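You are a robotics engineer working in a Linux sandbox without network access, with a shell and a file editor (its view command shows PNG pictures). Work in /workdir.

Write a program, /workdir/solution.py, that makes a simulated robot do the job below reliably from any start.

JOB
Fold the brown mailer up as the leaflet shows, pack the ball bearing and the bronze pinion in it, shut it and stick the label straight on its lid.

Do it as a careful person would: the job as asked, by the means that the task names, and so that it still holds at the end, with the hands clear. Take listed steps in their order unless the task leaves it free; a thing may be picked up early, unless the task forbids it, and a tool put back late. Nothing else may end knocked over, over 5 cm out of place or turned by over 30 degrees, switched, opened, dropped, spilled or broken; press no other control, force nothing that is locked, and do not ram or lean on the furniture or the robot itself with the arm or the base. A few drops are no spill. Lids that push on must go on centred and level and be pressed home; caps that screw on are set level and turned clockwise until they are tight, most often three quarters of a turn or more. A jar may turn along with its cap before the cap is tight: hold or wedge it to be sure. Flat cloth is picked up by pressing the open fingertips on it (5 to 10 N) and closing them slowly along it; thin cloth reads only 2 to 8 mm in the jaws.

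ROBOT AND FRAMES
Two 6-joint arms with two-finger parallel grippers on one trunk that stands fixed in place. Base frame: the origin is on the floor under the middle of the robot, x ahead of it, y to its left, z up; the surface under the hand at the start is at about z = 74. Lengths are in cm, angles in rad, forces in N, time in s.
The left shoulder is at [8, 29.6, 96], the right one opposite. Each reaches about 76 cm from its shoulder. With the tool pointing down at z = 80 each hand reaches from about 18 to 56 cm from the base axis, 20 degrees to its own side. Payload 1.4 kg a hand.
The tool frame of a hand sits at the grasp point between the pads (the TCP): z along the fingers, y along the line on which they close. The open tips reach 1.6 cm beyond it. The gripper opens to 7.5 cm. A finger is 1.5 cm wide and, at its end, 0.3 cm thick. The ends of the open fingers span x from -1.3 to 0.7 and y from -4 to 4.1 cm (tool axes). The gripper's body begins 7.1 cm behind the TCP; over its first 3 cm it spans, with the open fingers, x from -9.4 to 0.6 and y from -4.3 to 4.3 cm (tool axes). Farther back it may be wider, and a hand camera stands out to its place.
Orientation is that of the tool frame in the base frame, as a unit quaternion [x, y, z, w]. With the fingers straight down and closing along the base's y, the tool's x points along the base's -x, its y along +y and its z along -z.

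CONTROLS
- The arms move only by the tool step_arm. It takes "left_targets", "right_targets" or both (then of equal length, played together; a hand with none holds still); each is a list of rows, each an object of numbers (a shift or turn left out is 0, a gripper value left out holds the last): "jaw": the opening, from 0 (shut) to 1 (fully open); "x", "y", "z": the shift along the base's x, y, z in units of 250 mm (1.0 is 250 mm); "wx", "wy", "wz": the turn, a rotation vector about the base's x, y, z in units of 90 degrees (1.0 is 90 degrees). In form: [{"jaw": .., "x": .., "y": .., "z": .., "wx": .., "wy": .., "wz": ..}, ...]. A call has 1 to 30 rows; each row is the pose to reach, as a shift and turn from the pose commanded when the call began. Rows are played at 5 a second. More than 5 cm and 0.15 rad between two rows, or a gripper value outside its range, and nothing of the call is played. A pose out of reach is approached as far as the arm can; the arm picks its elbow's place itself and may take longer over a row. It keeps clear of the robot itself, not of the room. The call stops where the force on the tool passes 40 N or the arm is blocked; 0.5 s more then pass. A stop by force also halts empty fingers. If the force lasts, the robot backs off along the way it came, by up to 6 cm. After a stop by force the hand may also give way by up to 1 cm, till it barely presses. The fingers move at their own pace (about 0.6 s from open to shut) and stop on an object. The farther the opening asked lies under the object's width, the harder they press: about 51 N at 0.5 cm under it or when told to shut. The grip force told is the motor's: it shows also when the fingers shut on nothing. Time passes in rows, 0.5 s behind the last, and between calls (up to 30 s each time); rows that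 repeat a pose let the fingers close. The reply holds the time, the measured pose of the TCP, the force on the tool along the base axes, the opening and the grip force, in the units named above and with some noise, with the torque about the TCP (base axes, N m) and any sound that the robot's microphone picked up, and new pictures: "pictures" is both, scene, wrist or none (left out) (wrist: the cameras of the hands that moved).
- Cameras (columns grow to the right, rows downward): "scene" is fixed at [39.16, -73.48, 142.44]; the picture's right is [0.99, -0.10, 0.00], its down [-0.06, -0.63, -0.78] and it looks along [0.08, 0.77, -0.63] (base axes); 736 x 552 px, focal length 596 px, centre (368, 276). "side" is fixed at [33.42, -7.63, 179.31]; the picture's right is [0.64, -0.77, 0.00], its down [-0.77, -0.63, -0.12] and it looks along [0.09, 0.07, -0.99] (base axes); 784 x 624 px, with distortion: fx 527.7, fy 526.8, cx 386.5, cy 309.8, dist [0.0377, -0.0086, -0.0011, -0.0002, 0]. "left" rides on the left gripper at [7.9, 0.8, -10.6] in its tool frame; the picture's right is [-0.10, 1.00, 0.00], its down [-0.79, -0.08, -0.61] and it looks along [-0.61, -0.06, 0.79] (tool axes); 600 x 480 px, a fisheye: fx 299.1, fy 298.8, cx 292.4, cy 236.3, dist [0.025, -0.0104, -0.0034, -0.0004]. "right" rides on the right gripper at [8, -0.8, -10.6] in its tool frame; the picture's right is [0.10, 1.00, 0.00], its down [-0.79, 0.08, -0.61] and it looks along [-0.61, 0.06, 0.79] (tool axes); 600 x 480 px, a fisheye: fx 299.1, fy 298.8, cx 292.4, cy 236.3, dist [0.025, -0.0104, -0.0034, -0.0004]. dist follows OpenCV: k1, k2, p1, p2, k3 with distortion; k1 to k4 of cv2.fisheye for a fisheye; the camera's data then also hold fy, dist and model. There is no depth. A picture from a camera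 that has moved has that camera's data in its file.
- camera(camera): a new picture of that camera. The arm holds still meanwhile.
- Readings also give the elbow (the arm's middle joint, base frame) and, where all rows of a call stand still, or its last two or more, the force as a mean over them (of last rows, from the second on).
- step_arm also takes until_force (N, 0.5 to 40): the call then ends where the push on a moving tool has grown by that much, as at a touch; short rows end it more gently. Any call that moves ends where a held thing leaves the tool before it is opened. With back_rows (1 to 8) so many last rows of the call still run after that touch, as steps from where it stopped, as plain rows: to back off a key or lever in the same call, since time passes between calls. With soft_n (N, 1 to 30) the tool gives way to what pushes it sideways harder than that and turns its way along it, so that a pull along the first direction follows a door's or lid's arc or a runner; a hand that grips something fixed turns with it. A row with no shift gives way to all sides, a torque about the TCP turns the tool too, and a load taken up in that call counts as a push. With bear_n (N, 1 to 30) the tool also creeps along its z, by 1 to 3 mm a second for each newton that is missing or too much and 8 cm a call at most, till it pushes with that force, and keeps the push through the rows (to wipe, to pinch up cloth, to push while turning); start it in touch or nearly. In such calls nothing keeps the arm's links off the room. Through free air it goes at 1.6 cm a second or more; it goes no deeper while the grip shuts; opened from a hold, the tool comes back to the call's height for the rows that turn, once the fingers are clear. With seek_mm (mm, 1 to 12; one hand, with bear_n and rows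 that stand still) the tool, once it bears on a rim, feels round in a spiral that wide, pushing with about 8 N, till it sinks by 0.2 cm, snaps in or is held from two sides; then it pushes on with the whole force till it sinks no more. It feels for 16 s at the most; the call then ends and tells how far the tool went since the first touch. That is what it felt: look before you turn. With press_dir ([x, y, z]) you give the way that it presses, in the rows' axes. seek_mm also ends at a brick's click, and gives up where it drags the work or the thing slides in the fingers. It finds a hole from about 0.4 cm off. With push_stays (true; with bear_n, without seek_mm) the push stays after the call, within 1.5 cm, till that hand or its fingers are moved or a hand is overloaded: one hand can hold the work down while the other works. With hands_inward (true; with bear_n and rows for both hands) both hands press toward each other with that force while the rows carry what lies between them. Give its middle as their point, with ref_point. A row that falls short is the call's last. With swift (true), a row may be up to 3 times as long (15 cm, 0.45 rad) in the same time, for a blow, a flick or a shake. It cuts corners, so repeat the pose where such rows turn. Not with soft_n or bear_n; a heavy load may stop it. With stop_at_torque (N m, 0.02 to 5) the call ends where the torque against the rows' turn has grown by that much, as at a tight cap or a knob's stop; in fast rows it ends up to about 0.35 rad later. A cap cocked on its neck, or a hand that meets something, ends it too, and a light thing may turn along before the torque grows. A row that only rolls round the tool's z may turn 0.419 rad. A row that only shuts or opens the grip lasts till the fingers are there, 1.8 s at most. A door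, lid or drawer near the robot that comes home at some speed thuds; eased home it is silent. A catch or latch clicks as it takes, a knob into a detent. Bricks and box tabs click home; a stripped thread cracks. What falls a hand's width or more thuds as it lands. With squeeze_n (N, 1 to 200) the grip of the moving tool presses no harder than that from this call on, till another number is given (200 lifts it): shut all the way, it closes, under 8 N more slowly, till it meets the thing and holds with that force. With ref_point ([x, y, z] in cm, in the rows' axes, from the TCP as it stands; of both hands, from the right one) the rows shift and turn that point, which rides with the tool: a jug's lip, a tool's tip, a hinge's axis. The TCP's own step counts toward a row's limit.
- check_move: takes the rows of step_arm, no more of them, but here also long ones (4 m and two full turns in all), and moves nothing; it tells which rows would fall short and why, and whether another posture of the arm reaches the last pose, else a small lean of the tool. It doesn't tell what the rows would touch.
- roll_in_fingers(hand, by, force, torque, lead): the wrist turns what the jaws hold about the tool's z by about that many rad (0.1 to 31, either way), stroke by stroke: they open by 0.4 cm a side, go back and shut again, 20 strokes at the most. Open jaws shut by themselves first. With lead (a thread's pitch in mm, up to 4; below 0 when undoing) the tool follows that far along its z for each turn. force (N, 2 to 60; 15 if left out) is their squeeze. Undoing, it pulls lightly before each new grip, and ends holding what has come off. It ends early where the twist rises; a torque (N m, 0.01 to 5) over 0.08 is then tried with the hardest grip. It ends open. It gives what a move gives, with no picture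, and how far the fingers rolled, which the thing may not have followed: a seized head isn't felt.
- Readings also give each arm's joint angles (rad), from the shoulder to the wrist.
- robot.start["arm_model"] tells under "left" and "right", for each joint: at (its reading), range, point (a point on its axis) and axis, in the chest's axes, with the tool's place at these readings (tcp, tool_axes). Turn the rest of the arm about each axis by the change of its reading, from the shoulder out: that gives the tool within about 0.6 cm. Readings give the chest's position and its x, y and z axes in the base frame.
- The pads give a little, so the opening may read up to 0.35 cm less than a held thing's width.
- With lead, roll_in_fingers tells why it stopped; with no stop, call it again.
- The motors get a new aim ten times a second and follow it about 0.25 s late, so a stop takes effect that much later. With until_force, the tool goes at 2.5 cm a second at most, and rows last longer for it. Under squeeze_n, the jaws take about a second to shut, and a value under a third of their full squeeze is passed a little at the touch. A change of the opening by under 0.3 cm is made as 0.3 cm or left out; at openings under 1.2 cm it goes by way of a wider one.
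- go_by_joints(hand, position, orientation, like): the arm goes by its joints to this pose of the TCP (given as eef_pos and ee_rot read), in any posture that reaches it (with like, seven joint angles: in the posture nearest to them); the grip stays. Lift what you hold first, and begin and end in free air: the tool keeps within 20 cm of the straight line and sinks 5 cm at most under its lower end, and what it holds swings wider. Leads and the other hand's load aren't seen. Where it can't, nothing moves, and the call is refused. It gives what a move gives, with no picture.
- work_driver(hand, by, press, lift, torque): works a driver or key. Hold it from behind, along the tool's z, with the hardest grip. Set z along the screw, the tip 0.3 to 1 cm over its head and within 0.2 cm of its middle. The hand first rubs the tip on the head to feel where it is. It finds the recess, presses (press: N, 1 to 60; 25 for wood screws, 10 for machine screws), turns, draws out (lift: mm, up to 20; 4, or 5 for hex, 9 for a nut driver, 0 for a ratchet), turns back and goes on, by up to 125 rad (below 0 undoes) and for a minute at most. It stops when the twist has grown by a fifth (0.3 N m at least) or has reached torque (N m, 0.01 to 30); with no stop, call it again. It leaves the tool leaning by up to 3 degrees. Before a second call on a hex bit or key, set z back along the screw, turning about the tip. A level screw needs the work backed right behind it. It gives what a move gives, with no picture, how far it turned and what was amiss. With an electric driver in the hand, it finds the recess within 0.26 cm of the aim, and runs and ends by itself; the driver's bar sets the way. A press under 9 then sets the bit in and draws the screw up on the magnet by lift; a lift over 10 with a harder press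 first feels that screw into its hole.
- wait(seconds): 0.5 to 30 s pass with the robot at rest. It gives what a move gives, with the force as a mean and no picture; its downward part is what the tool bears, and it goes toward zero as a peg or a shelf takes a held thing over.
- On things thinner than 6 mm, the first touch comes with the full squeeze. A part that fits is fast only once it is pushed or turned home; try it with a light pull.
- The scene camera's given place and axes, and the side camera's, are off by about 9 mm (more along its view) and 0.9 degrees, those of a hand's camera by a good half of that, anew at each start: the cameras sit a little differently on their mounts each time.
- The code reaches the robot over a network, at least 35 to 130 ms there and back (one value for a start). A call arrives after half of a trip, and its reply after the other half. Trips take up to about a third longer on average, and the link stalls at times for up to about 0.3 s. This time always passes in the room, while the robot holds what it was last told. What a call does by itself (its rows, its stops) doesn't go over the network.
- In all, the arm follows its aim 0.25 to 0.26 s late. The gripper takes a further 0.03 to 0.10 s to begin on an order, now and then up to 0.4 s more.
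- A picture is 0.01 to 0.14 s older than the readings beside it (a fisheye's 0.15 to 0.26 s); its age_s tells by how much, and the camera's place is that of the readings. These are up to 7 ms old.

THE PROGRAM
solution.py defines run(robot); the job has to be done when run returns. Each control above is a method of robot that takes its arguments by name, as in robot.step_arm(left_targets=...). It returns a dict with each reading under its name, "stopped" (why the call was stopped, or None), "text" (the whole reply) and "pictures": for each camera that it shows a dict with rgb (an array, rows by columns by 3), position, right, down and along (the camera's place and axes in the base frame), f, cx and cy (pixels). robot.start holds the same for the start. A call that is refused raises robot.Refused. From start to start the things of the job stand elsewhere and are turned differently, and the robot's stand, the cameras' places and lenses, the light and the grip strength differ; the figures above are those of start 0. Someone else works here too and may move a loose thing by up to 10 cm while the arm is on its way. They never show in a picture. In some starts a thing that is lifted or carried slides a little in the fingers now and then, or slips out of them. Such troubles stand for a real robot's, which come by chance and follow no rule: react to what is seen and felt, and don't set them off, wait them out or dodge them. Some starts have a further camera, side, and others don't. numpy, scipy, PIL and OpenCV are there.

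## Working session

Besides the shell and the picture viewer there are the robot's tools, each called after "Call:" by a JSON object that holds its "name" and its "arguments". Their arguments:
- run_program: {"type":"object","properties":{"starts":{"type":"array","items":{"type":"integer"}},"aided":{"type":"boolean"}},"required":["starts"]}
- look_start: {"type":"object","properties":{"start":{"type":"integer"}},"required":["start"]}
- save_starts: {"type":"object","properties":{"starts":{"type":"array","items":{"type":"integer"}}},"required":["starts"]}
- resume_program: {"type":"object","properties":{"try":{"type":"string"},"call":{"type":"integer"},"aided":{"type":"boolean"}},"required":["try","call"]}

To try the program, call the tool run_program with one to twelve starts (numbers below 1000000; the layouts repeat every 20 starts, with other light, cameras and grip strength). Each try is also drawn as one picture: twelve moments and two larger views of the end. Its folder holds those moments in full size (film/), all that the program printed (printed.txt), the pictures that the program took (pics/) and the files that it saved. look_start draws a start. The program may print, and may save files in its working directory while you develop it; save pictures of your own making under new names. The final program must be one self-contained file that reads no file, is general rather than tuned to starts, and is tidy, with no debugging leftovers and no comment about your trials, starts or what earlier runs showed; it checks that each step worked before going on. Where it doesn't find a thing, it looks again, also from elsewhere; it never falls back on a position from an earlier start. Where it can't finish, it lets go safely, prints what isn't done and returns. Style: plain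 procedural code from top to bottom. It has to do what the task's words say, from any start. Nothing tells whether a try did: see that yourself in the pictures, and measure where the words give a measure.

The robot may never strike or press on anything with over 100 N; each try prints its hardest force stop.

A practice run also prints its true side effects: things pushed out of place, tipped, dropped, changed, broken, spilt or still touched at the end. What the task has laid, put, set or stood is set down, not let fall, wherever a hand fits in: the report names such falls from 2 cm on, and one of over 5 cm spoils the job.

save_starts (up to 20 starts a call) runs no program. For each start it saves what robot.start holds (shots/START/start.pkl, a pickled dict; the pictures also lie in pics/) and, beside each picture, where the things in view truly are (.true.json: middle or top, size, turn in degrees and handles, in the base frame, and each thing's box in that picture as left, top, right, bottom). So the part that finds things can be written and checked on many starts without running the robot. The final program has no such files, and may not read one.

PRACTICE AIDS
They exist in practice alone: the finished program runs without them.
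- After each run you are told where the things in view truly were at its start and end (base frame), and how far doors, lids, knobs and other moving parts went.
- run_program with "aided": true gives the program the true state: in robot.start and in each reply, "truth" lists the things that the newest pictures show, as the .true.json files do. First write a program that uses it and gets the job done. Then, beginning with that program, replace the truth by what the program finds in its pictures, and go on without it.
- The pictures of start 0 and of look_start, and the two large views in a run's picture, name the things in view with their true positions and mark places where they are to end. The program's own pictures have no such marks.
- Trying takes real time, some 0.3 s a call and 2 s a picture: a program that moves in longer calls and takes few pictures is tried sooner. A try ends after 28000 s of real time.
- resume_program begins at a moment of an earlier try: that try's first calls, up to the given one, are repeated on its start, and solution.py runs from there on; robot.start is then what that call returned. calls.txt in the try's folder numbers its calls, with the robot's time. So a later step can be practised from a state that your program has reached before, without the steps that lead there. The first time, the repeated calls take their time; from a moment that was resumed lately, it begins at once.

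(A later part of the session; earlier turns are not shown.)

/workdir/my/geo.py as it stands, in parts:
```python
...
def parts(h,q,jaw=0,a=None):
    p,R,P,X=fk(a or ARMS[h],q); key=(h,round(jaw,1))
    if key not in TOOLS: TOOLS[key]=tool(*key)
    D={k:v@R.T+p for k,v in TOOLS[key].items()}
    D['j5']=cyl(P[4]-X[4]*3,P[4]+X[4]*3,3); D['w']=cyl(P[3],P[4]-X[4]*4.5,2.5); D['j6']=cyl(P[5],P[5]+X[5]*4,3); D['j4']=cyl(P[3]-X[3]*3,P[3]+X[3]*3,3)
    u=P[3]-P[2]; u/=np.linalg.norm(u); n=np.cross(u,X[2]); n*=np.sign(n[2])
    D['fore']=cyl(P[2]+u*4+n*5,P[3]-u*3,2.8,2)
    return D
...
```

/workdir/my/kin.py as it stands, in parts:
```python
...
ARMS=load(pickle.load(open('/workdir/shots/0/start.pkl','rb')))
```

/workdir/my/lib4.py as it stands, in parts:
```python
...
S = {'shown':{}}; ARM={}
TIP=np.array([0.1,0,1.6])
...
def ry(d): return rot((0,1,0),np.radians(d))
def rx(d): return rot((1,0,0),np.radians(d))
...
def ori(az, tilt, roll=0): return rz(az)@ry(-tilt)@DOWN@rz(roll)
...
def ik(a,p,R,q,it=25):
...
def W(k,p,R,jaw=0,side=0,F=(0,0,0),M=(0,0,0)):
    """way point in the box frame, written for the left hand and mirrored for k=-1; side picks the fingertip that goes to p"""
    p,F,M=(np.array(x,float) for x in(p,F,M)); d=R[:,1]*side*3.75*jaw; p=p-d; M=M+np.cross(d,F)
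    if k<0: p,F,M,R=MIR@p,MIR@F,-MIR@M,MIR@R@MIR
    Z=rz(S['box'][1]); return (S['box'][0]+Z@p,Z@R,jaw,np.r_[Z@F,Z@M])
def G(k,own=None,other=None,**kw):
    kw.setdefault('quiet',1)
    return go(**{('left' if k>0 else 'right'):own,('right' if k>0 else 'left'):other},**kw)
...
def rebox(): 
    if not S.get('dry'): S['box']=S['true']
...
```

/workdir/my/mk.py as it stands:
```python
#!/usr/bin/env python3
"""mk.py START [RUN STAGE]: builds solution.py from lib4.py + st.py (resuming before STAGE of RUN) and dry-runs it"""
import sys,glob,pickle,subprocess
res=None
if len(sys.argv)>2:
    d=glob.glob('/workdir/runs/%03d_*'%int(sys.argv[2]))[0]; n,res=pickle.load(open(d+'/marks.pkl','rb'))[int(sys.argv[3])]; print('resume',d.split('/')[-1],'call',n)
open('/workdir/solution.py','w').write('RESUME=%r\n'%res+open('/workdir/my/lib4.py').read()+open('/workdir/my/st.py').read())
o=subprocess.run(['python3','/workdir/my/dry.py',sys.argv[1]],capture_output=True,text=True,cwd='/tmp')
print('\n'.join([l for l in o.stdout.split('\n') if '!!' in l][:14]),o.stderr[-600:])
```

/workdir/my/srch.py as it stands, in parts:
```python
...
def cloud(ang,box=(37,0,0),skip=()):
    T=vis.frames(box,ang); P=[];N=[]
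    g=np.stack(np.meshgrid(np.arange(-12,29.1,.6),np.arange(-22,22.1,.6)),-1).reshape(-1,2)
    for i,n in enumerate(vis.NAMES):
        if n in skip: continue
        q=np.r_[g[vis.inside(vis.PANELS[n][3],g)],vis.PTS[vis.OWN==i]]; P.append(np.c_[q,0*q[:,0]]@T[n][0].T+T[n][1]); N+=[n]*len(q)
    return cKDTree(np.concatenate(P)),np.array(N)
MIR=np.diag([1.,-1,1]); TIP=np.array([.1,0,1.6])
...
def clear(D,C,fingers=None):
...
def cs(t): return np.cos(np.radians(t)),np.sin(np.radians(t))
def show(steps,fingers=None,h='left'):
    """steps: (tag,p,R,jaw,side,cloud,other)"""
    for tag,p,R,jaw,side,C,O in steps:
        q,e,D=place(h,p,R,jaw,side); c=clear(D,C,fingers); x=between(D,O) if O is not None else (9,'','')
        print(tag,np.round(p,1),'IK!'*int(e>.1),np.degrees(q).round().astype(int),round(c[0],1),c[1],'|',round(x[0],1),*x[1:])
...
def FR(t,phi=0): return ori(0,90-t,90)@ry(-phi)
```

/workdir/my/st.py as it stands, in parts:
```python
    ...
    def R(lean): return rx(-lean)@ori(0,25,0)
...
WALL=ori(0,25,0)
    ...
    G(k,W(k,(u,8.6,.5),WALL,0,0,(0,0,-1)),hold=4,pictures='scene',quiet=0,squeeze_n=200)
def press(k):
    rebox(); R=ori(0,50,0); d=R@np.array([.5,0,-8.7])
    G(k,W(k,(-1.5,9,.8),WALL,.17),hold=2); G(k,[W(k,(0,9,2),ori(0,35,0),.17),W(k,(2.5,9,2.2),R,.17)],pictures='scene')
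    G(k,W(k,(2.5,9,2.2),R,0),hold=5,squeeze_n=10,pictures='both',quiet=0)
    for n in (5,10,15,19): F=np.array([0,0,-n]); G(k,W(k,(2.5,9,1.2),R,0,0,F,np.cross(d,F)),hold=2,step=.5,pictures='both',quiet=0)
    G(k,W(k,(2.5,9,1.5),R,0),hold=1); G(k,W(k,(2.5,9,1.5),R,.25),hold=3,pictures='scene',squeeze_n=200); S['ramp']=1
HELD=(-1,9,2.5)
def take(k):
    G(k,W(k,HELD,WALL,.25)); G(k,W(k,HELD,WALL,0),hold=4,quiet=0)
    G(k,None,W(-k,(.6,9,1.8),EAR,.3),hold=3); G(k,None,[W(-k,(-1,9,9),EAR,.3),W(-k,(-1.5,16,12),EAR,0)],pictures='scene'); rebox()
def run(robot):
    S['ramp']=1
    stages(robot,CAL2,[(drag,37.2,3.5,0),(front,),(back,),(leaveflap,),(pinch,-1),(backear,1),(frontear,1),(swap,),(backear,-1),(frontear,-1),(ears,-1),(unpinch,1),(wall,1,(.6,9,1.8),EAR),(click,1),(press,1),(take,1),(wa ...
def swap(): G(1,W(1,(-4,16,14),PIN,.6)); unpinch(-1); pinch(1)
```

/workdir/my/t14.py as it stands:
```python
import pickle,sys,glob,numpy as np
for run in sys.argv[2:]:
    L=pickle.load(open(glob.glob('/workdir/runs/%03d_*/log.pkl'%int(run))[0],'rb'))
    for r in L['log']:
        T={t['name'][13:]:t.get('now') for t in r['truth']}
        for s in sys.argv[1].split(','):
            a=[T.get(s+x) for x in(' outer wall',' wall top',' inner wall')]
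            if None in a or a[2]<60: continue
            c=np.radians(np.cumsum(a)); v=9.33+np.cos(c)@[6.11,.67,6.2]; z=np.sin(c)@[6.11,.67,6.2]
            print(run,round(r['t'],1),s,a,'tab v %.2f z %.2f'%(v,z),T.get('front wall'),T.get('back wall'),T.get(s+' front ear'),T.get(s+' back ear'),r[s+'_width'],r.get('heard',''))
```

Call:
{"name": "resume_program", "arguments": {"try": "041_start2", "call": 69, "aided": true}}

```text
start 2: the program ran to its end; ended at 241 s after 32 calls; force stops 0; side effects: rp box left side is still touched; rp box left inner is still touched; rp box right roll is still touched; picture: runs/042_start2/film.png
truly, at the start (base frame, cm): brown mailer middle [43.0, -0.7, 74.1], turned -83.0 degrees; ball bearing middle [45.4, 35.4, 76.0], turned -93.0 degrees; brown mailer inside top [43.4, -0.7, 74.3], turned -83.0 degrees; bronze pinion middle [55.4, 35.0, 76.0], turned -93.0 degrees; label middle [47.3, -33.3, 81.5], turned -70.0 degrees; brown mailer right front ear middle [35.6, -13.3, 74.1], turned to -0.0 degrees (shut 90.0, open 0.0); brown mailer front wall middle [34.1, -1.8, 74.1], turned to 0.0 degrees (shut 90.0, open 0.0); brown mailer right outer wall middle [44.4, -13.0, 74.1], turned to -0.0 degrees (shut 90.0, open 0.0); brown mailer right wall top middle [44.8, -16.4, 74.1], turned to 0.0 degrees (shut 90.0, open 0.0); brown mailer right inner wall middle [45.2, -19.7, 74.1], turned to 0.0 degrees (shut 90.0, open 0.0); brown mailer left front ear middle [32.9, 9.8, 74.1], turned to -0.0 degrees (shut 90.0, open 0.0); brown mailer right back ear middle [53.1, -11.2, 74.1], turned to 0.0 degrees (shut 90.0, open 0.0); brown mailer back wall middle [51.9, 0.3, 74.1], turned to -0.0 degrees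 (shut 90.0, open 0.0); brown mailer left outer wall middle [41.5, 11.6, 74.1], turned to -0.0 degrees (shut 90.0, open 0.0); label feeder middle [51.5, -31.7, 77.7], turned -70.0 degrees; brown mailer left wall top middle [41.1, 15.0, 74.1], turned to 0.0 degrees (shut 90.0, open 0.0)
truly, at the end (base frame, cm): brown mailer middle [38.0, 3.2, 74.2], turned -92.0 degrees; ball bearing middle [45.4, 35.4, 76.0], turned -93.0 degrees; brown mailer inside top [38.4, 3.1, 74.3], turned -92.0 degrees; bronze pinion middle [55.4, 35.0, 76.0], turned -93.0 degrees; label middle [47.3, -33.3, 81.5], turned -70.0 degrees; brown mailer right inner wall middle [37.6, -5.5, 77.4], turned to 103.8 degrees (shut 90.0, open 0.0); brown mailer right outer wall middle [37.6, -6.2, 77.2], turned to 89.7 degrees (shut 90.0, open 0.0); brown mailer left front ear middle [34.8, 12.3, 77.2], turned to 89.7 degrees (shut 90.0, open 0.0); brown mailer right back ear middle [41.1, -6.0, 77.3], turned to 89.5 degrees (shut 90.0, open 0.0); brown mailer left inner wall middle [38.3, 11.8, 77.5], turned to 112.9 degrees (shut 90.0, open 0.0); brown mailer left outer wall middle [38.3, 12.5, 77.2], turned to 90.1 degrees (shut 90.0, open 0.0); brown mailer left wall top middle [38.3, 12.1, 80.4], turned to 67.1 degrees (shut 90.0, open 0.0); brown mailer right wall top middle [37.6, -5.9, 80.3], turned to 75.3 degrees (shut 90.0, open 0.0); brown mailer right front ear middle [34.1, -5.7, 77.2], turned to 89.5 degrees (shut 90.0, open 0.0); brown mailer left back ear middle [41.8, 12.0, 77.3], turned to 89.7 degrees (shut 90.0, open 0.0); brown mailer front wall middle [31.9, 3.4, 77.2], turned to 86.2 degrees (shut 90.0, open 0.0)
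truly, parts that move: brown mailer right front ear turns from 90 (shut) to 0 (open) degrees: -0 at the start, -0 to 93.3 on the way, 89.5 at the end; brown mailer front wall turns from 90 (shut) to 0 (open) degrees: 0 at the start, 0 to 86.5 on the way, 86.2 at the end; brown mailer right outer wall turns from 90 (shut) to 0 (open) degrees: -0 at the start, -0 to 90.3 on the way, 89.7 at the end; brown mailer right wall top turns from 90 (shut) to 0 (open) degrees: 0 at the start, -0.2 to 96 on the way, 75.3 at the end; brown mailer right inner wall turns from 90 (shut) to 0 (open) degrees: 0 at the start, 0 to 111.1 on the way, 103.8 at the end; brown mailer left front ear turns from 90 (shut) to 0 (open) degrees: -0 at the start, -0 to 89.9 on the way, 89.7 at the end; brown mailer right back ear turns from 90 (shut) to 0 (open) degrees: 0 at the start, 0 to 92.7 on the way, 89.5 at the end; brown mailer back wall turns from 90 (shut) to 0 (open) degrees: -0 at the start, -0 to 85.5 on the way, 85.5 at the end
== 13 click 1 @ 69
71 l [-1.5  8.6  0.5] got [-1.8  8.5  0.2] F [1.8, -2.0, -1.3] 0.86
   TRUE [36.8, 2.8, 74.2] -2 t0 li=110 rfe=91 rbe=90 lt=70 
== 14 press 1 @ 71
   TRUE [37.0, 3.0, 74.2] -4 t0 rfe=88 rbe=89 
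74 l [2.5 9.  2.2] got [2.2 9.  2.1] F [0.4, -0.7, 0.6] 0.88
   TRUE [37.0, 3.0, 74.2] -3 t0 
75 l [2.5 9.  1.2] got [2.6 9.  1.8] F [-3.4, 2.3, 12.0] 0.88
   TRUE [37.3, 2.8, 74.2] -4 t0 
76 l [2.5 9.  1.2] got [2.6 9.1 1.7] F [-4.7, 1.5, 15.8] 0.88
   TRUE [37.3, 2.8, 74.2] -4 t0 
77 l [2.5 9.  1.2] got [2.5 9.  1.6] F [-5.0, 2.0, 18.6] 0.88
   TRUE [37.3, 2.8, 74.2] -4 t0 
78 l [2.5 9.  1.2] got [2.5 9.  1.5] F [-4.1, 1.0, 20.9] 0.88
   TRUE [37.3, 2.8, 74.2] -4 t0 
   TRUE [37.2, 2.8, 74.2] -4 t0 
== 15 take 1 @ 80
82 l [-1.   9.   2.5] got [-1.1  8.9  2.5] F [-2.4, 0.8, 1.9] 0.84
   TRUE [37.3, 2.9, 74.2] -3 t0 li=112 lt=68 rfe=86 
== 16 wall -1 @ 84
   TRUE [37.6, 3.4, 75.7] -3 t5 ro=2 
   TRUE [37.9, 3.2, 74.2] -3 t0 ri=7 rt=8 ro=13 
88 r [-1.5 -9.8 11.1] got [-1.6 -9.5 11.2] F [-1.3, -2.4, 0.5]
   TRUE [37.8, 3.2, 74.2] -3 t0 rfe=89 ro=84 
89 r [-1.5 -7.1  5.7] got [-1.9 -7.1  5.2] F [-0.5, -1.4, 1.9] 6.05
   TRUE [37.9, 3.3, 74.2] -3 t0 rt=82 ri=12 ro=87 
90 r [-1.5 -8.   2.4] got [-1.8 -7.4  2.6] F [-2.5, -4.1, 3.7] 2.9
   TRUE [37.9, 3.4, 74.2] -3 t0 lo=90 ri=57 ro=90 rt=94 lbe=90 rbe=92 
== 17 click -1 @ 90
92 r [-1.5 -8.6  0.5] got [-1.6 -8.6  0.4] F [0.8, 2.8, -0.4] 0.84
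   TRUE [37.9, 3.3, 74.2] -3 t0 ri=111 rt=69 rbe=90 
== 18 press -1 @ 92
   TRUE [38.0, 3.1, 74.2] -3 t0 ri=107 
95 r [ 2.5 -9.   2.2] got [ 2.4 -9.2  1.9] F [0.1, 1.2, 1.7] 0.88
   TRUE [38.0, 3.1, 74.2] -2 t0 ri=110 
96 r [ 2.5 -9.   1.2] got [ 2.5 -9.4  1.7] F [-4.3, -1.9, 11.1] 0.88
   TRUE [37.9, 3.2, 74.2] -2 t0 
97 r [ 2.5 -9.   1.2] got [ 2.4 -9.3  1.7] F [-2.4, -2.2, 15.2] 0.88
   TRUE [37.9, 3.2, 74.2] -2 t0 rt=71 
98 r [ 2.5 -9.   1.2] got [ 2.3 -9.3  1.5] F [-3.9, -1.9, 20.1] 0.88
   TRUE [37.9, 3.2, 74.2] -2 t0 
99 r [ 2.5 -9.   1.2] got [ 2.3 -9.3  1.4] F [-3.6, -1.7, 24.5] 0.88
   TRUE [37.9, 3.2, 74.2] -2 t0 
   TRUE [38.0, 3.2, 74.2] -2 t0 ri=104 rt=75
```

```bash
cd /workdir && python3 my/t14.py left,right 42 | awk 'NR<10 || /right/'; python3 my/mont.py 42 'left|right' 3,4,8,9 2 1 - .7
```

```text
42 188.4 left [90.0, 69.6, 110.4] tab v 8.70 z 0.14 86.3 None 89.6 89.6 0.86 
42 191.2 left [89.8, 69.5, 109.1] tab v 8.55 z 0.15 None 84.7 89.5 89.5 1.26 
42 193.2 left [90.0, 70.0, 110.0] tab v 8.70 z 0.14 None 84.7 89.6 89.6 0.88 
42 194.6 left [90.1, 70.2, 109.9] tab v 8.71 z 0.14 None 84.7 89.7 89.7 0.88 
42 195.8 left [90.3, 70.2, 109.8] tab v 8.70 z 0.13 None 84.7 89.8 89.8 0.88 
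42 197.0 left [90.3, 70.5, 109.6] tab v 8.71 z 0.13 None 84.7 89.8 89.8 0.88 
42 198.2 left [90.3, 71.0, 109.1] tab v 8.71 z 0.12 None 84.7 89.8 89.8 0.88 
42 201.6 left [89.8, 69.5, 109.2] tab v 8.56 z 0.15 None 84.7 89.5 89.5 1.89 
42 208.0 left [90.0, 67.8, 112.2] tab v 8.71 z 0.16 86.3 84.7 89.6 89.6 0.84 
42 228.0 right [90.0, 69.0, 111.1] tab v 8.72 z 0.15 86.2 None 89.6 89.6 0.84 
42 230.8 right [89.7, 69.7, 107.4] tab v 8.39 z 0.16 86.2 None 89.5 89.5 1.24 
42 232.8 right [89.9, 70.3, 109.8] tab v 8.71 z 0.14 86.2 85.5 89.6 None 0.88 
42 234.3 right [90.0, 70.5, 109.5] tab v 8.70 z 0.13 86.2 85.5 89.6 None 0.88 
42 235.5 right [90.1, 70.7, 109.3] tab v 8.70 z 0.13 86.2 85.5 89.7 None 0.88 
42 236.7 right [90.2, 70.9, 109.2] tab v 8.71 z 0.13 86.2 85.5 89.8 None 0.88 
42 237.9 right [90.2, 71.6, 108.6] tab v 8.72 z 0.12 86.2 85.5 89.7 None 0.88 
42 241.1 right [89.7, 75.3, 103.8] tab v 8.58 z 0.08 86.2 None 89.5 89.5 1.89 
/workdir/runs/042_start2 10
(960, 1200, 3)
```

View /workdir/my/a.png

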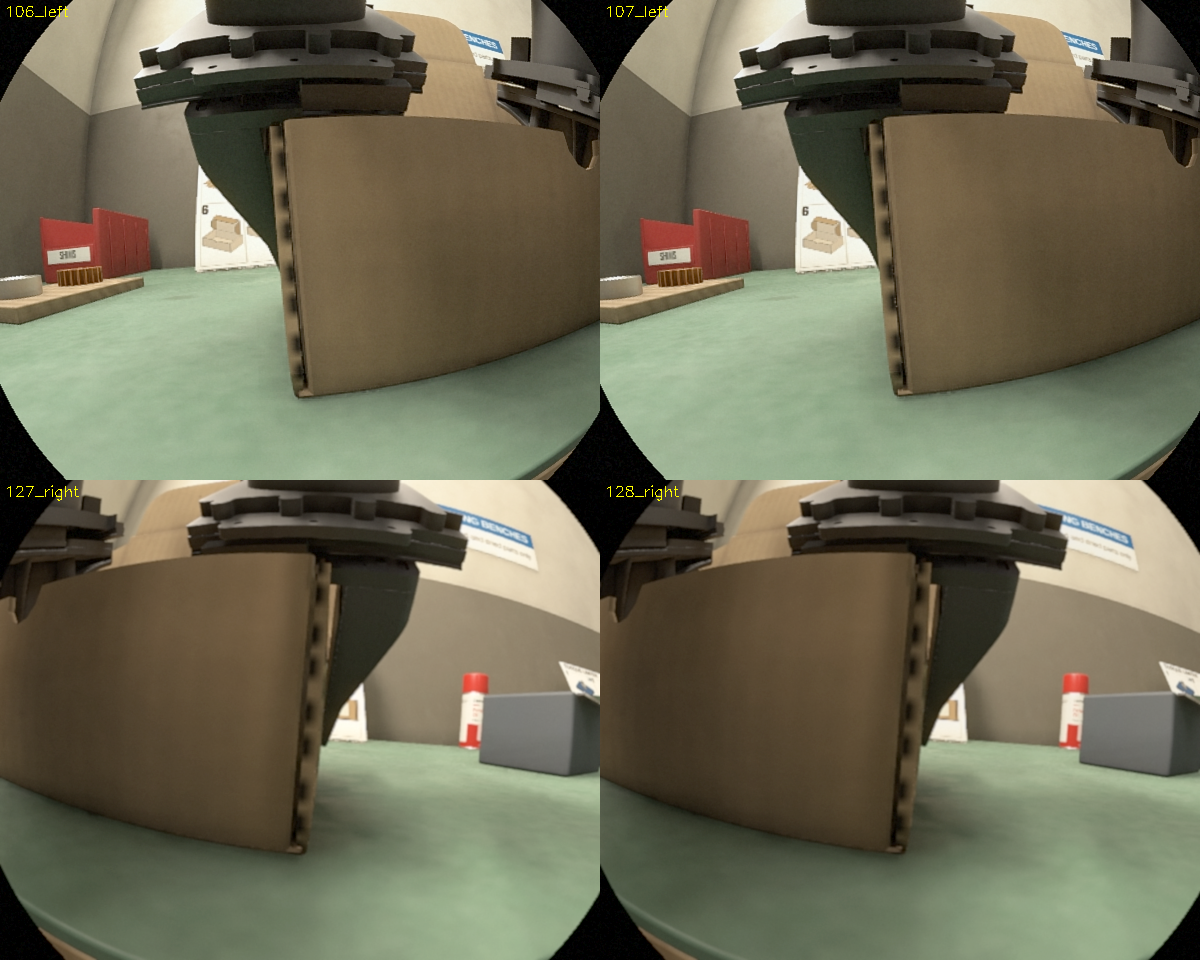

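```bash
cd /workdir && python3 - <<'E'
s=open('my/st.py').read()
a=s.index('def press(k'); b=s.index('HELD=')
new='''def press(k):
    rebox(); R=ori(0,50,0); d=R@np.array([.5,0,-8.7])
    G(k,W(k,(-1.5,9,.8),WALL,.17),hold=2); G(k,[W(k,(0,9,2),ori(0,35,0),.17),W(k,(2.5,9,2),R,.17)])
    G(k,W(k,(2.5,9,2),R,0),hold=4,squeeze_n=12,pictures='scene',quiet=0)
    F=np.array([0,0,-15]); w=W(k,(2.5,9,1.2),R,0,0,F,np.cross(d,F))
    for n in (6,3,1): G(k,w,hold=4,step=.5,pictures='scene',quiet=0,squeeze_n=n)
    G(k,w[:2]+(.2,w[3]),hold=4,pictures='scene',quiet=0,squeeze_n=200)
    G(k,W(k,(2.5,9,1.8),R,.25),hold=1,pictures='scene'); S['ramp']=1
'''
s=s[:a]+new+s[b:]
s=s.replace(",(take,1),(wall,-1,HELD,WALL),(click,-1),(press,-1)]",",(take,1),(wall,-1,HELD,WALL),(click,-1),(press,-1)][:15]")
open('my/st.py','w').write(s)
E
python3 my/mk.py 2 42 14
```

```text
resume 042_start2 call 71
 
```

Call:
{"name": "resume_program", "arguments": {"try": "042_start2", "call": 71, "aided": true}}

```text
start 2: the program ran to its end; ended at 201 s after 8 calls; force stops 0; side effects: rp box right front ear is still touched; rp box right back ear is still touched; picture: runs/043_start2/film.png
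truly, at the start (base frame, cm): brown mailer middle [43.0, -0.7, 74.1], turned -83.0 degrees; ball bearing middle [45.4, 35.4, 76.0], turned -93.0 degrees; brown mailer inside top [43.4, -0.7, 74.3], turned -83.0 degrees; bronze pinion middle [55.4, 35.0, 76.0], turned -93.0 degrees; label middle [47.3, -33.3, 81.5], turned -70.0 degrees; brown mailer right front ear middle [35.6, -13.3, 74.1], turned to -0.0 degrees (shut 90.0, open 0.0); brown mailer front wall middle [34.1, -1.8, 74.1], turned to 0.0 degrees (shut 90.0, open 0.0); brown mailer right outer wall middle [44.4, -13.0, 74.1], turned to -0.0 degrees (shut 90.0, open 0.0); brown mailer right wall top middle [44.8, -16.4, 74.1], turned to 0.0 degrees (shut 90.0, open 0.0); brown mailer right inner wall middle [45.2, -19.7, 74.1], turned to 0.0 degrees (shut 90.0, open 0.0); brown mailer left front ear middle [32.9, 9.8, 74.1], turned to -0.0 degrees (shut 90.0, open 0.0); brown mailer right back ear middle [53.1, -11.2, 74.1], turned to 0.0 degrees (shut 90.0, open 0.0); brown mailer back wall middle [51.9, 0.3, 74.1], turned to -0.0 degrees (shut 90.0, open 0.0); brown mailer left outer wall middle [41.5, 11.6, 74.1], turned to -0.0 degrees (shut 90.0, open 0.0); label feeder middle [51.5, -31.7, 77.7], turned -70.0 degrees; brown mailer left wall top middle [41.1, 15.0, 74.1], turned to 0.0 degrees (shut 90.0, open 0.0)
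truly, at the end (base frame, cm): brown mailer middle [37.1, 3.0, 74.2], turned -94.0 degrees; ball bearing middle [45.4, 35.4, 76.0], turned -93.0 degrees; brown mailer inside top [37.5, 3.0, 74.3], turned -94.0 degrees; bronze pinion middle [55.4, 35.0, 76.0], turned -93.0 degrees; label middle [47.3, -33.3, 81.5], turned -70.0 degrees; brown mailer left outer wall middle [37.7, 12.4, 77.2], turned to 89.5 degrees (shut 90.0, open 0.0); brown mailer left inner wall middle [37.7, 11.6, 77.3], turned to 91.0 degrees (shut 90.0, open 0.0); brown mailer left wall top middle [37.7, 12.0, 80.3], turned to 88.3 degrees (shut 90.0, open 0.0); brown mailer left back ear middle [41.3, 11.8, 77.3], turned to 89.5 degrees (shut 90.0, open 0.0); brown mailer right front ear middle [33.0, -5.8, 77.3], turned to 88.0 degrees (shut 90.0, open 0.0); brown mailer right back ear middle [40.0, -6.3, 77.3], turned to 88.4 degrees (shut 90.0, open 0.0); brown mailer left front ear middle [34.2, 12.3, 77.2], turned to 89.5 degrees (shut 90.0, open 0.0); brown mailer right outer wall middle [36.3, -9.4, 74.2], turned to 0.8 degrees (shut 90.0, open 0.0); brown mailer right wall top middle [36.0, -12.7, 74.3], turned to 0.5 degrees (shut 90.0, open 0.0); brown mailer right inner wall middle [35.8, -16.0, 74.4], turned to 0.3 degrees (shut 90.0, open 0.0); brown mailer back wall middle [43.3, 2.6, 77.2], turned to 84.7 degrees (shut 90.0, open 0.0)
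truly, parts that move: brown mailer right front ear turns from 90 (shut) to 0 (open) degrees: -0 at the start, -0 to 93.3 on the way, 88 at the end; brown mailer front wall turns from 90 (shut) to 0 (open) degrees: 0 at the start, 0 to 86.4 on the way, 86.3 at the end; brown mailer right outer wall turns from 90 (shut) to 0 (open) degrees: -0 at the start, -0 to 0.8 on the way, 0.8 at the end; brown mailer right wall top turns from 90 (shut) to 0 (open) degrees: 0 at the start, 0 to 0.5 on the way, 0.5 at the end; brown mailer right inner wall turns from 90 (shut) to 0 (open) degrees: 0 at the start, 0 to 0.3 on the way, 0.3 at the end; brown mailer left front ear turns from 90 (shut) to 0 (open) degrees: -0 at the start, -0 to 89.8 on the way, 89.5 at the end; brown mailer right back ear turns from 90 (shut) to 0 (open) degrees: 0 at the start, 0 to 92.7 on the way, 88.4 at the end; brown mailer back wall turns from 90 (shut) to 0 (open) degrees: -0 at the start, -0 to 84.8 on the way, 84.7 at the end
== 14 press 1 @ 71
74 l [2.5 9.  2. ] got [2.2 9.  1.8] F [0.5, 0.9, 1.6] 0.88
   TRUE [37.0, 3.0, 74.2] -3 t0 rfe=89 
75 l [2.5 9.  1.2] got [2.2 9.2 1.4] F [-8.2, 1.4, 21.0] 0.88
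   TRUE [37.0, 2.9, 74.2] -4 t0 li=109 lbe=90 lt=71 rbe=89 
76 l [2.5 9.  1.2] got [2.2 9.2 1.4] F [-6.7, 2.1, 19.5] 0.88
   TRUE [37.1, 2.9, 74.2] -4 t0 
77 l [2.5 9.  1.2] got [2.3 9.2 1.4] F [-6.4, 1.3, 19.5] 0.88
   TRUE [37.1, 2.9, 74.2] -4 t0 
78 l [2.5 9.  1.2] got [2.3 9.  1.2] F [-1.3, -0.8, 16.4] 1.47 heard: click, click
   TRUE [37.1, 3.0, 74.2] -4 t0 li=91 lt=89 
   TRUE [37.1, 3.0, 74.2] -4 t0
```

```bash
cd /workdir && python3 my/t14.py left 43
```

```text
43 193.0 left [90.0, 70.3, 109.8] tab v 8.71 z 0.14 None 84.7 89.6 89.6 0.88 
43 195.0 left [90.3, 71.3, 108.8] tab v 8.71 z 0.12 None 84.7 89.8 89.9 0.88 
43 196.6 left [90.3, 72.0, 108.1] tab v 8.70 z 0.11 None 84.7 89.8 89.9 0.88 
43 198.2 left [90.3, 72.6, 107.5] tab v 8.70 z 0.11 None 84.7 89.8 89.9 0.88 
43 200.0 left [89.5, 89.0, 91.0] tab v 8.66 z -0.07 None 84.7 89.5 89.5 1.47 click, click
43 201.4 left [89.5, 88.3, 91.0] tab v 8.58 z -0.06 None 84.7 89.5 89.5 1.89 
```

```bash
cd /workdir
cd my && cat > t15.py <<'E'
from srch import *
A=dict(F=86,B=85,lfe=90,rfe=90,lbe=90,rbe=90,lo=90,lt=90,li=90,ro=90,rt=90,ri=90)
import srch
def place(h,p,R,jaw=0,side=0,x0=37,y0=3):
    p=np.array(p,float)-R[:,1]*side*3.75*jaw
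    if h=='right': p,R=MIR@p,MIR@R@MIR
    p=p+[x0,y0,74]; a=ARMS[h]; q0=a['at'].copy(); q0[0]=.7 if h=='left' else -.7; q0[5]=0; q0[4]=1.57
    q,e=ik(a,p-R@TIP,R,q0)
    return q,e,parts(h,q,jaw,a)
srch.place=place
def C(**k): return cloud({**A,**k},(37,3,0))
if __name__=='__main__':
    c=C()
    show([(f'pack{az}',(0,v,z),ori(az,t,0),.82,0,c,None) for az,t in((-90,20),(-90,15)) for v in(3.6,-3.2) for z in(.8,9)],fingers=0)
    H=np.array([7.43,0,17.58])
    for az,tilt in((-90,90),(-90,75),(-75,90),(-65,90)):
        print(az,tilt)
        st=[]
        for t in (0,40,80,115):
            Q=ry(5-t); st.append((t,H+Q@[0,5,3],Q@ori(-90,tilt,0) if az==-90 else Q@rx(90+az)@ori(-90,90,0),0.04,0,C(tuck=t),None))
        show(st,fingers=6)
E
python3 t15.py
```

```text
pack-90 [0.  3.6 0.8]  [ 35  36 110  23  74 -54] 0.4 j5-tuck | 9  
pack-90 [0.  3.6 9. ]  [ 35  26 104  39  74 -54] 1.4 fp-LID | 9  
pack-90 [ 0.  -3.2  0.8]  [ 42  42  98  26  75 -46] 0.5 fm-base | 9  
pack-90 [ 0.  -3.2  9. ]  [ 42  34  91  41  75 -46] 1.4 fp-LID | 9  
pack-90 [0.  3.6 0.8]  [ 37  37 106  28  78 -52] 0.3 j5-tuck | 9  
pack-90 [0.  3.6 9. ]  [ 37  28 100  43  78 -52] 1.5 fp-LID | 9  
pack-90 [ 0.  -3.2  0.8]  [ 44  45  92  32  79 -45] 0.5 fm-base | 9  
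pack-90 [ 0.  -3.2  9. ]  [ 44  37  86  47  79 -45] 1.5 fp-LID | 9  
-90 90
0 [ 7.7  5.  20.6]  [  6  31 123 -64   6   5] 3.3 fm-tuck | 9  
40 [ 5.7  5.  20. ]  [  6  27 136 -73   6 -35] 3.3 fm-tuck | 9  
80 [ 4.5  5.  18.4]  [  7  34 143 -87   7 -75] 2.8 fm-lw | 9  
115 [ 4.6  5.  16.6] IK! [   7   46  141  -88    7 -112] 0.8 plate-lw | 9  
-90 75
0 [ 7.7  5.  20.6]  [  8  26 100  31  16 -60] 3.3 fm-tuck | 9  
40 [ 5.7  5.  20. ]  [ 10  10 134 -20  22 -68] 3.3 fm-tuck | 9  
80 [ 4.5  5.  18.4]  [ 12  24 153 -79  27 -83] 3.3 fm-tuck | 9  
115 [ 4.6  5.  16.6] IK! [  11   53  159  -88   26 -100] 1.6 fm-F | 9  
-75 90
0 [ 7.7  5.  20.6]  [  8  26 100  31  16 -60] 3.3 fm-tuck | 9  
40 [ 5.7  5.  20. ]  [ 10  10 134 -20  22 -68] 3.3 fm-tuck | 9  
80 [ 4.5  5.  18.4]  [ 12  24 153 -79  27 -83] 3.3 fm-tuck | 9  
115 [ 4.6  5.  16.6] IK! [  11   53  159  -88   26 -100] 1.6 fm-F | 9  
-65 90
0 [ 7.7  5.  20.6]  [ 11  27  92  45  26 -66] 3.3 fm-tuck | 9  
40 [ 5.7  5.  20. ]  [ 14   5 133 -10  35 -70] 3.3 fm-tuck | 9  
80 [ 4.5  5.  18.4]  [ 17  20 158 -78  42 -83] 3.3 fm-tuck | 9  
115 [ 4.6  5.  16.6] IK! [ 16  56 175 -88  40 -99] -1.5 fm-platform | 9  
```

```bash
cd /workdir
cd my && cat > t15.py <<'E'
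from srch import *
A=dict(F=86,B=85,lfe=90,rfe=90,lbe=90,rbe=90,lo=90,lt=90,li=90,ro=90,rt=90,ri=90)
import srch
X0,Y0=42,2
def place(h,p,R,jaw=0,side=0):
    p=np.array(p,float)-R[:,1]*side*3.75*jaw
    if h=='right': p,R=MIR@p,MIR@R@MIR
    p=p+[X0,Y0,74]; a=ARMS[h]; q0=a['at'].copy(); q0[0]=.7 if h=='left' else -.7; q0[5]=0; q0[4]=1.57
    q,e=ik(a,p-R@TIP,R,q0)
    return q,e,parts(h,q,jaw,a)
srch.place=place
def C(**k): return cloud({**A,**k},(X0,Y0,0))
def L(s,v,n=0,B=85): c,z=cs(B); return np.array([5.9+(6.06+s)*c-n*z,v,.14+(6.06+s)*z+n*c])
if __name__=='__main__':
    c=C()
    show([(f'pack{az} {t}',(0,v,z),ori(az,t,0),.82,0,c,None) for az,t in((-90,20),(-90,28),(-78,22)) for v in(3.6,-3.2) for z in(1.5,)],fingers=0)
    print('holder'); R=ry(5)@ori(-90,57,0)
    show([('h',L(6.5,8),R,.3,0,c,None)],fingers=9,h='right'); show([('h',L(6.5,8),R,.3,0,c,None)],fingers=9,h='left')
    O=place('right',L(6.5,8),R)[2]
    for tilt in (30,45,57):
        print('tuck',tilt); st=[]
        for t in (0,45,90,135,172):
            cc,ss=cs(t); n=4.3*ss-.4*cc; st.append((t,L(11.44+4.3*cc+.4*ss,3,n),ry(5)@ori(-90,tilt,0),max(0,n+.7)/7.5,-1,C(tuck=t),O))
        show(st,fingers=2)
    for h,o in(('left','right'),('right','left')):
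      O=place(o,(-6.1,4,3),FR(87,38))[2]
      for tilt in (45,57):
        print('wing',h,tilt); st=[]
        for t in (0,45,90,135,172):
            cc,ss=cs(t); n=3.4*ss-.4*cc; st.append((t,L(4.2,8.23+3.4*cc+.4*ss,n),ry(5)@ori(-90,tilt,0),max(0,n+.7)/7.5,-1,C(tuck=100,**{h[0]+'w':t}),O))
        show(st,fingers=2,h=h)
E
python3 t15.py
```

```text
pack-90 20 [0.  3.6 1.5]  [ 32  43  94  32  73 -56] 0.3 j5-tuck | 9  
pack-90 20 [ 0.  -3.2  1.5]  [ 39  50  81  36  75 -49] 0.5 j5-tuck | 9  
pack-90 28 [0.  3.6 1.5]  [ 29  40 100  25  66 -58] 0.3 j5-tuck | 9  
pack-90 28 [ 0.  -3.2  1.5]  [ 36  47  89  27  68 -50] 0.5 j5-tuck | 9  
pack-78 22 [0.  3.6 1.5]  [ 32  41  99  25  74 -44] 0.1 fp-LID | 9  
pack-78 22 [ 0.  -3.2  1.5]  [ 39  48  86  29  76 -37] 0.1 fp-LID | 9  
holder
h [ 7.   8.  12.7]  [ 14  42  81  41  34 -64] 1.9 fm-tuck | 9  
h [ 7.   8.  12.7]  [  9  42  80  49  33 -73] 1.9 fp-tuck | 9  
tuck 30
0 [ 8.2  3.  21.8] IK! [ 23  56  25  87  61 -63] 0.3 fm-tuck | 10.5 fm fp
45 [ 5.   3.  21.1] IK! [ 24  57  24  88  61 -62] 1.5 fm-tuck | 9.8 fm fp
90 [ 3.2  3.  18.3]  [ 25  47  49  75  61 -62] 1.9 fm-tuck | 8.5 fp fp
135 [ 3.9  3.  15.1]  [ 24  47  56  68  61 -62] 0.6 fp-tuck | 7.4 fm fp
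172 [ 6.1  3.  13.5]  [ 24  50  54  67  61 -62] 0.5 fm-tuck | 7.3 fp fp
tuck 45
0 [ 8.2  3.  21.8]  [ 18  49  41  76  46 -64] 0.2 fm-tuck | 11.2 fm fp
45 [ 5.   3.  21.1]  [ 19  42  55  68  47 -63] 0.6 fm-tuck | 11.2 fm fp
90 [ 3.2  3.  18.3]  [ 20  39  67  59  47 -63] 1.5 fm-tuck | 11.1 fp fm
135 [ 3.9  3.  15.1]  [ 19  41  72  53  47 -63] 0.6 fp-LID | 10.1 fm fp
172 [ 6.1  3.  13.5]  [ 19  44  70  52  46 -63] 0.5 fm-tuck | 9.9 fp fp
tuck 57
0 [ 8.2  3.  21.8]  [ 15  42  59  61  35 -63] 0.1 fm-tuck | 11.3 fm fp
45 [ 5.   3.  21.1]  [ 16  37  69  55  35 -62] 0.4 fm-tuck | 11.4 fm fp
90 [ 3.2  3.  18.3]  [ 16  36  79  47  35 -62] 1.0 fm-tuck | 11.3 fp fm
135 [ 3.9  3.  15.1]  [ 16  38  82  41  35 -62] 0.6 fp-LID | 10.6 fp fm
172 [ 6.1  3.  13.5]  [ 15  41  80  40  35 -62] 0.4 fm-tuck | 10.4 fp fm
wing left 45
0 [ 7.2 11.6 10.3]  [  8  45  75  56  45 -78] 0.1 fm-lw | 99  
45 [ 4.7 10.9 10.5]  [ 10  42  80  53  45 -76] 0.1 fm-lw | 99  
90 [ 3.4  8.6 10.7]  [ 13  40  83  49  45 -72] 0.2 fm-lw | 11.0 fm plate
135 [ 4.1  6.1 10.6]  [ 16  42  80  47  46 -68] 0.1 fm-tuck | 9.1 fm plate
172 [ 5.9  4.9 10.4]  [ 17  44  76  48  46 -66] 0.1 fm-tuck | 9.5 fm plate
wing left 57
0 [ 7.2 11.6 10.3]  [  5  46  79  53  33 -82] 0.1 fm-lw | 99  
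45 [ 4.7 10.9 10.5]  [  6  43  85  49  33 -80] 0.1 fm-lw | 99  
90 [ 3.4  8.6 10.7]  [  9  41  88  43  33 -74] 0.5 fm-lw | 11.9 fm plate
135 [ 4.1  6.1 10.6]  [ 12  41  87  38  34 -68] 0.1 fm-tuck | 10.0 fm plate
172 [ 5.9  4.9 10.4]  [ 13  43  84  38  34 -66] 0.1 fm-tuck | 10.4 fm plate
wing right 45
0 [ 7.2 11.6 10.3]  [ 13  45  75  52  45 -71] 0.2 fp-rw | 99  
45 [ 4.7 10.9 10.5]  [ 15  42  80  49  46 -69] 0.1 fp-rw | 99  
90 [ 3.4  8.6 10.7]  [ 18  41  81  45  46 -65] 0.1 fp-rw | 11.0 fp plate
135 [ 4.1  6.1 10.6]  [ 21  43  78  44  47 -61] 0.2 fp-tuck | 9.1 fp plate
172 [ 5.9  4.9 10.4]  [ 21  46  73  45  47 -60] 0.2 fp-tuck | 9.6 fp plate
wing right 57
0 [ 7.2 11.6 10.3]  [ 10  45  81  44  33 -72] 0.1 fp-rw | 99  
45 [ 4.7 10.9 10.5]  [ 11  42  86  41  34 -70] 0.1 fp-rw | 99  
90 [ 3.4  8.6 10.7]  [ 14  40  89  35  34 -65] 0.5 fp-rw | 12.0 fp plate
135 [ 4.1  6.1 10.6]  [ 17  42  87  31  35 -60] 0.1 fp-tuck | 10.0 fp plate
172 [ 5.9  4.9 10.4]  [ 18  44  83  31  36 -58] 0.2 fp-tuck | 10.4 fp plate
```

```bash
cd /workdir
cd my && sed -i 's/X0,Y0=42,2/X0,Y0=37.5,3/' t15.py && cat > t16.py <<'E'
from t15 import *
c=C()
for R,n in((ori(-90,20,0),'a'),(ori(-90,5,0),'b'),(ori(-90,35,0),'c'),(ori(-90,45,0),'d')):
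  for v in (3.6,-3.2):
    q,e,D=place('left',(0,v,.8),R,.82)
    print(n,v,np.degrees(q).round(),clear({k:x for k,x in D.items() if k[0]!='f'},c),[(k,(D[k].min(0)-[X0,Y0,74]).round(1),(D[k].max(0)-[X0,Y0,74]).round(1)) for k in('j5',)])
E
python3 t16.py; cd ..; python3 my/mont.py 42 film -2: 2 1
```

```text
a 3.6 [ 34.  36. 109.  24.  74. -54.] (np.float64(0.42434167610434137), 'j5-tuck') [('j5', array([-1. , -0.7, 16.7]), array([ 7.4,  7.6, 23.8]))]
a -3.2 [ 42.  43.  96.  27.  75. -46.] (np.float64(0.6225010010872137), 'j5-tuck') [('j5', array([-1.4, -8. , 16.8]), array([ 7.1,  0.5, 24. ]))]
b 3.6 [ 40.  43.  96.  38.  86. -50.] (np.float64(0.4308335510615769), 'j5-tuck') [('j5', array([-1.2, -6. , 16.4]), array([ 7.2,  2.4, 22.7]))]
b -3.2 [ 46.  52.  79.  45.  87. -43.] (np.float64(1.5191679571395866), 'j5-rw') [('j5', array([ -1.5, -13.2,  16.5]), array([ 6.9, -4.7, 22.7]))]
c 3.6 [ 28.  33. 119.  10.  60. -57.] (np.float64(0.518065031884985), 'j5-LID') [('j5', array([-0.8,  4.6, 15.8]), array([ 7.5, 12.6, 23.3]))]
c -3.2 [ 37.  38. 110.   9.  63. -48.] (np.float64(0.4736985331376009), 'j5-tuck') [('j5', array([-1.3, -2.7, 15.9]), array([ 7.1,  5.5, 23.7]))]
d 3.6 [ 24.  34. 124.   1.  50. -58.] (np.float64(0.3595238975707514), 'plate-lt') [('j5', array([-0.8,  7.9, 14.4]), array([ 7.5, 15.7, 22.2]))]
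d -3.2 [ 33.  38. 117.  -3.  54. -47.] (np.float64(0.11980296385201263), 'cam-lt') [('j5', array([-1.3,  0.6, 14.7]), array([ 7.2,  8.6, 22.8]))]
/workdir/runs/042_start2 12
(400, 1280, 3)
```

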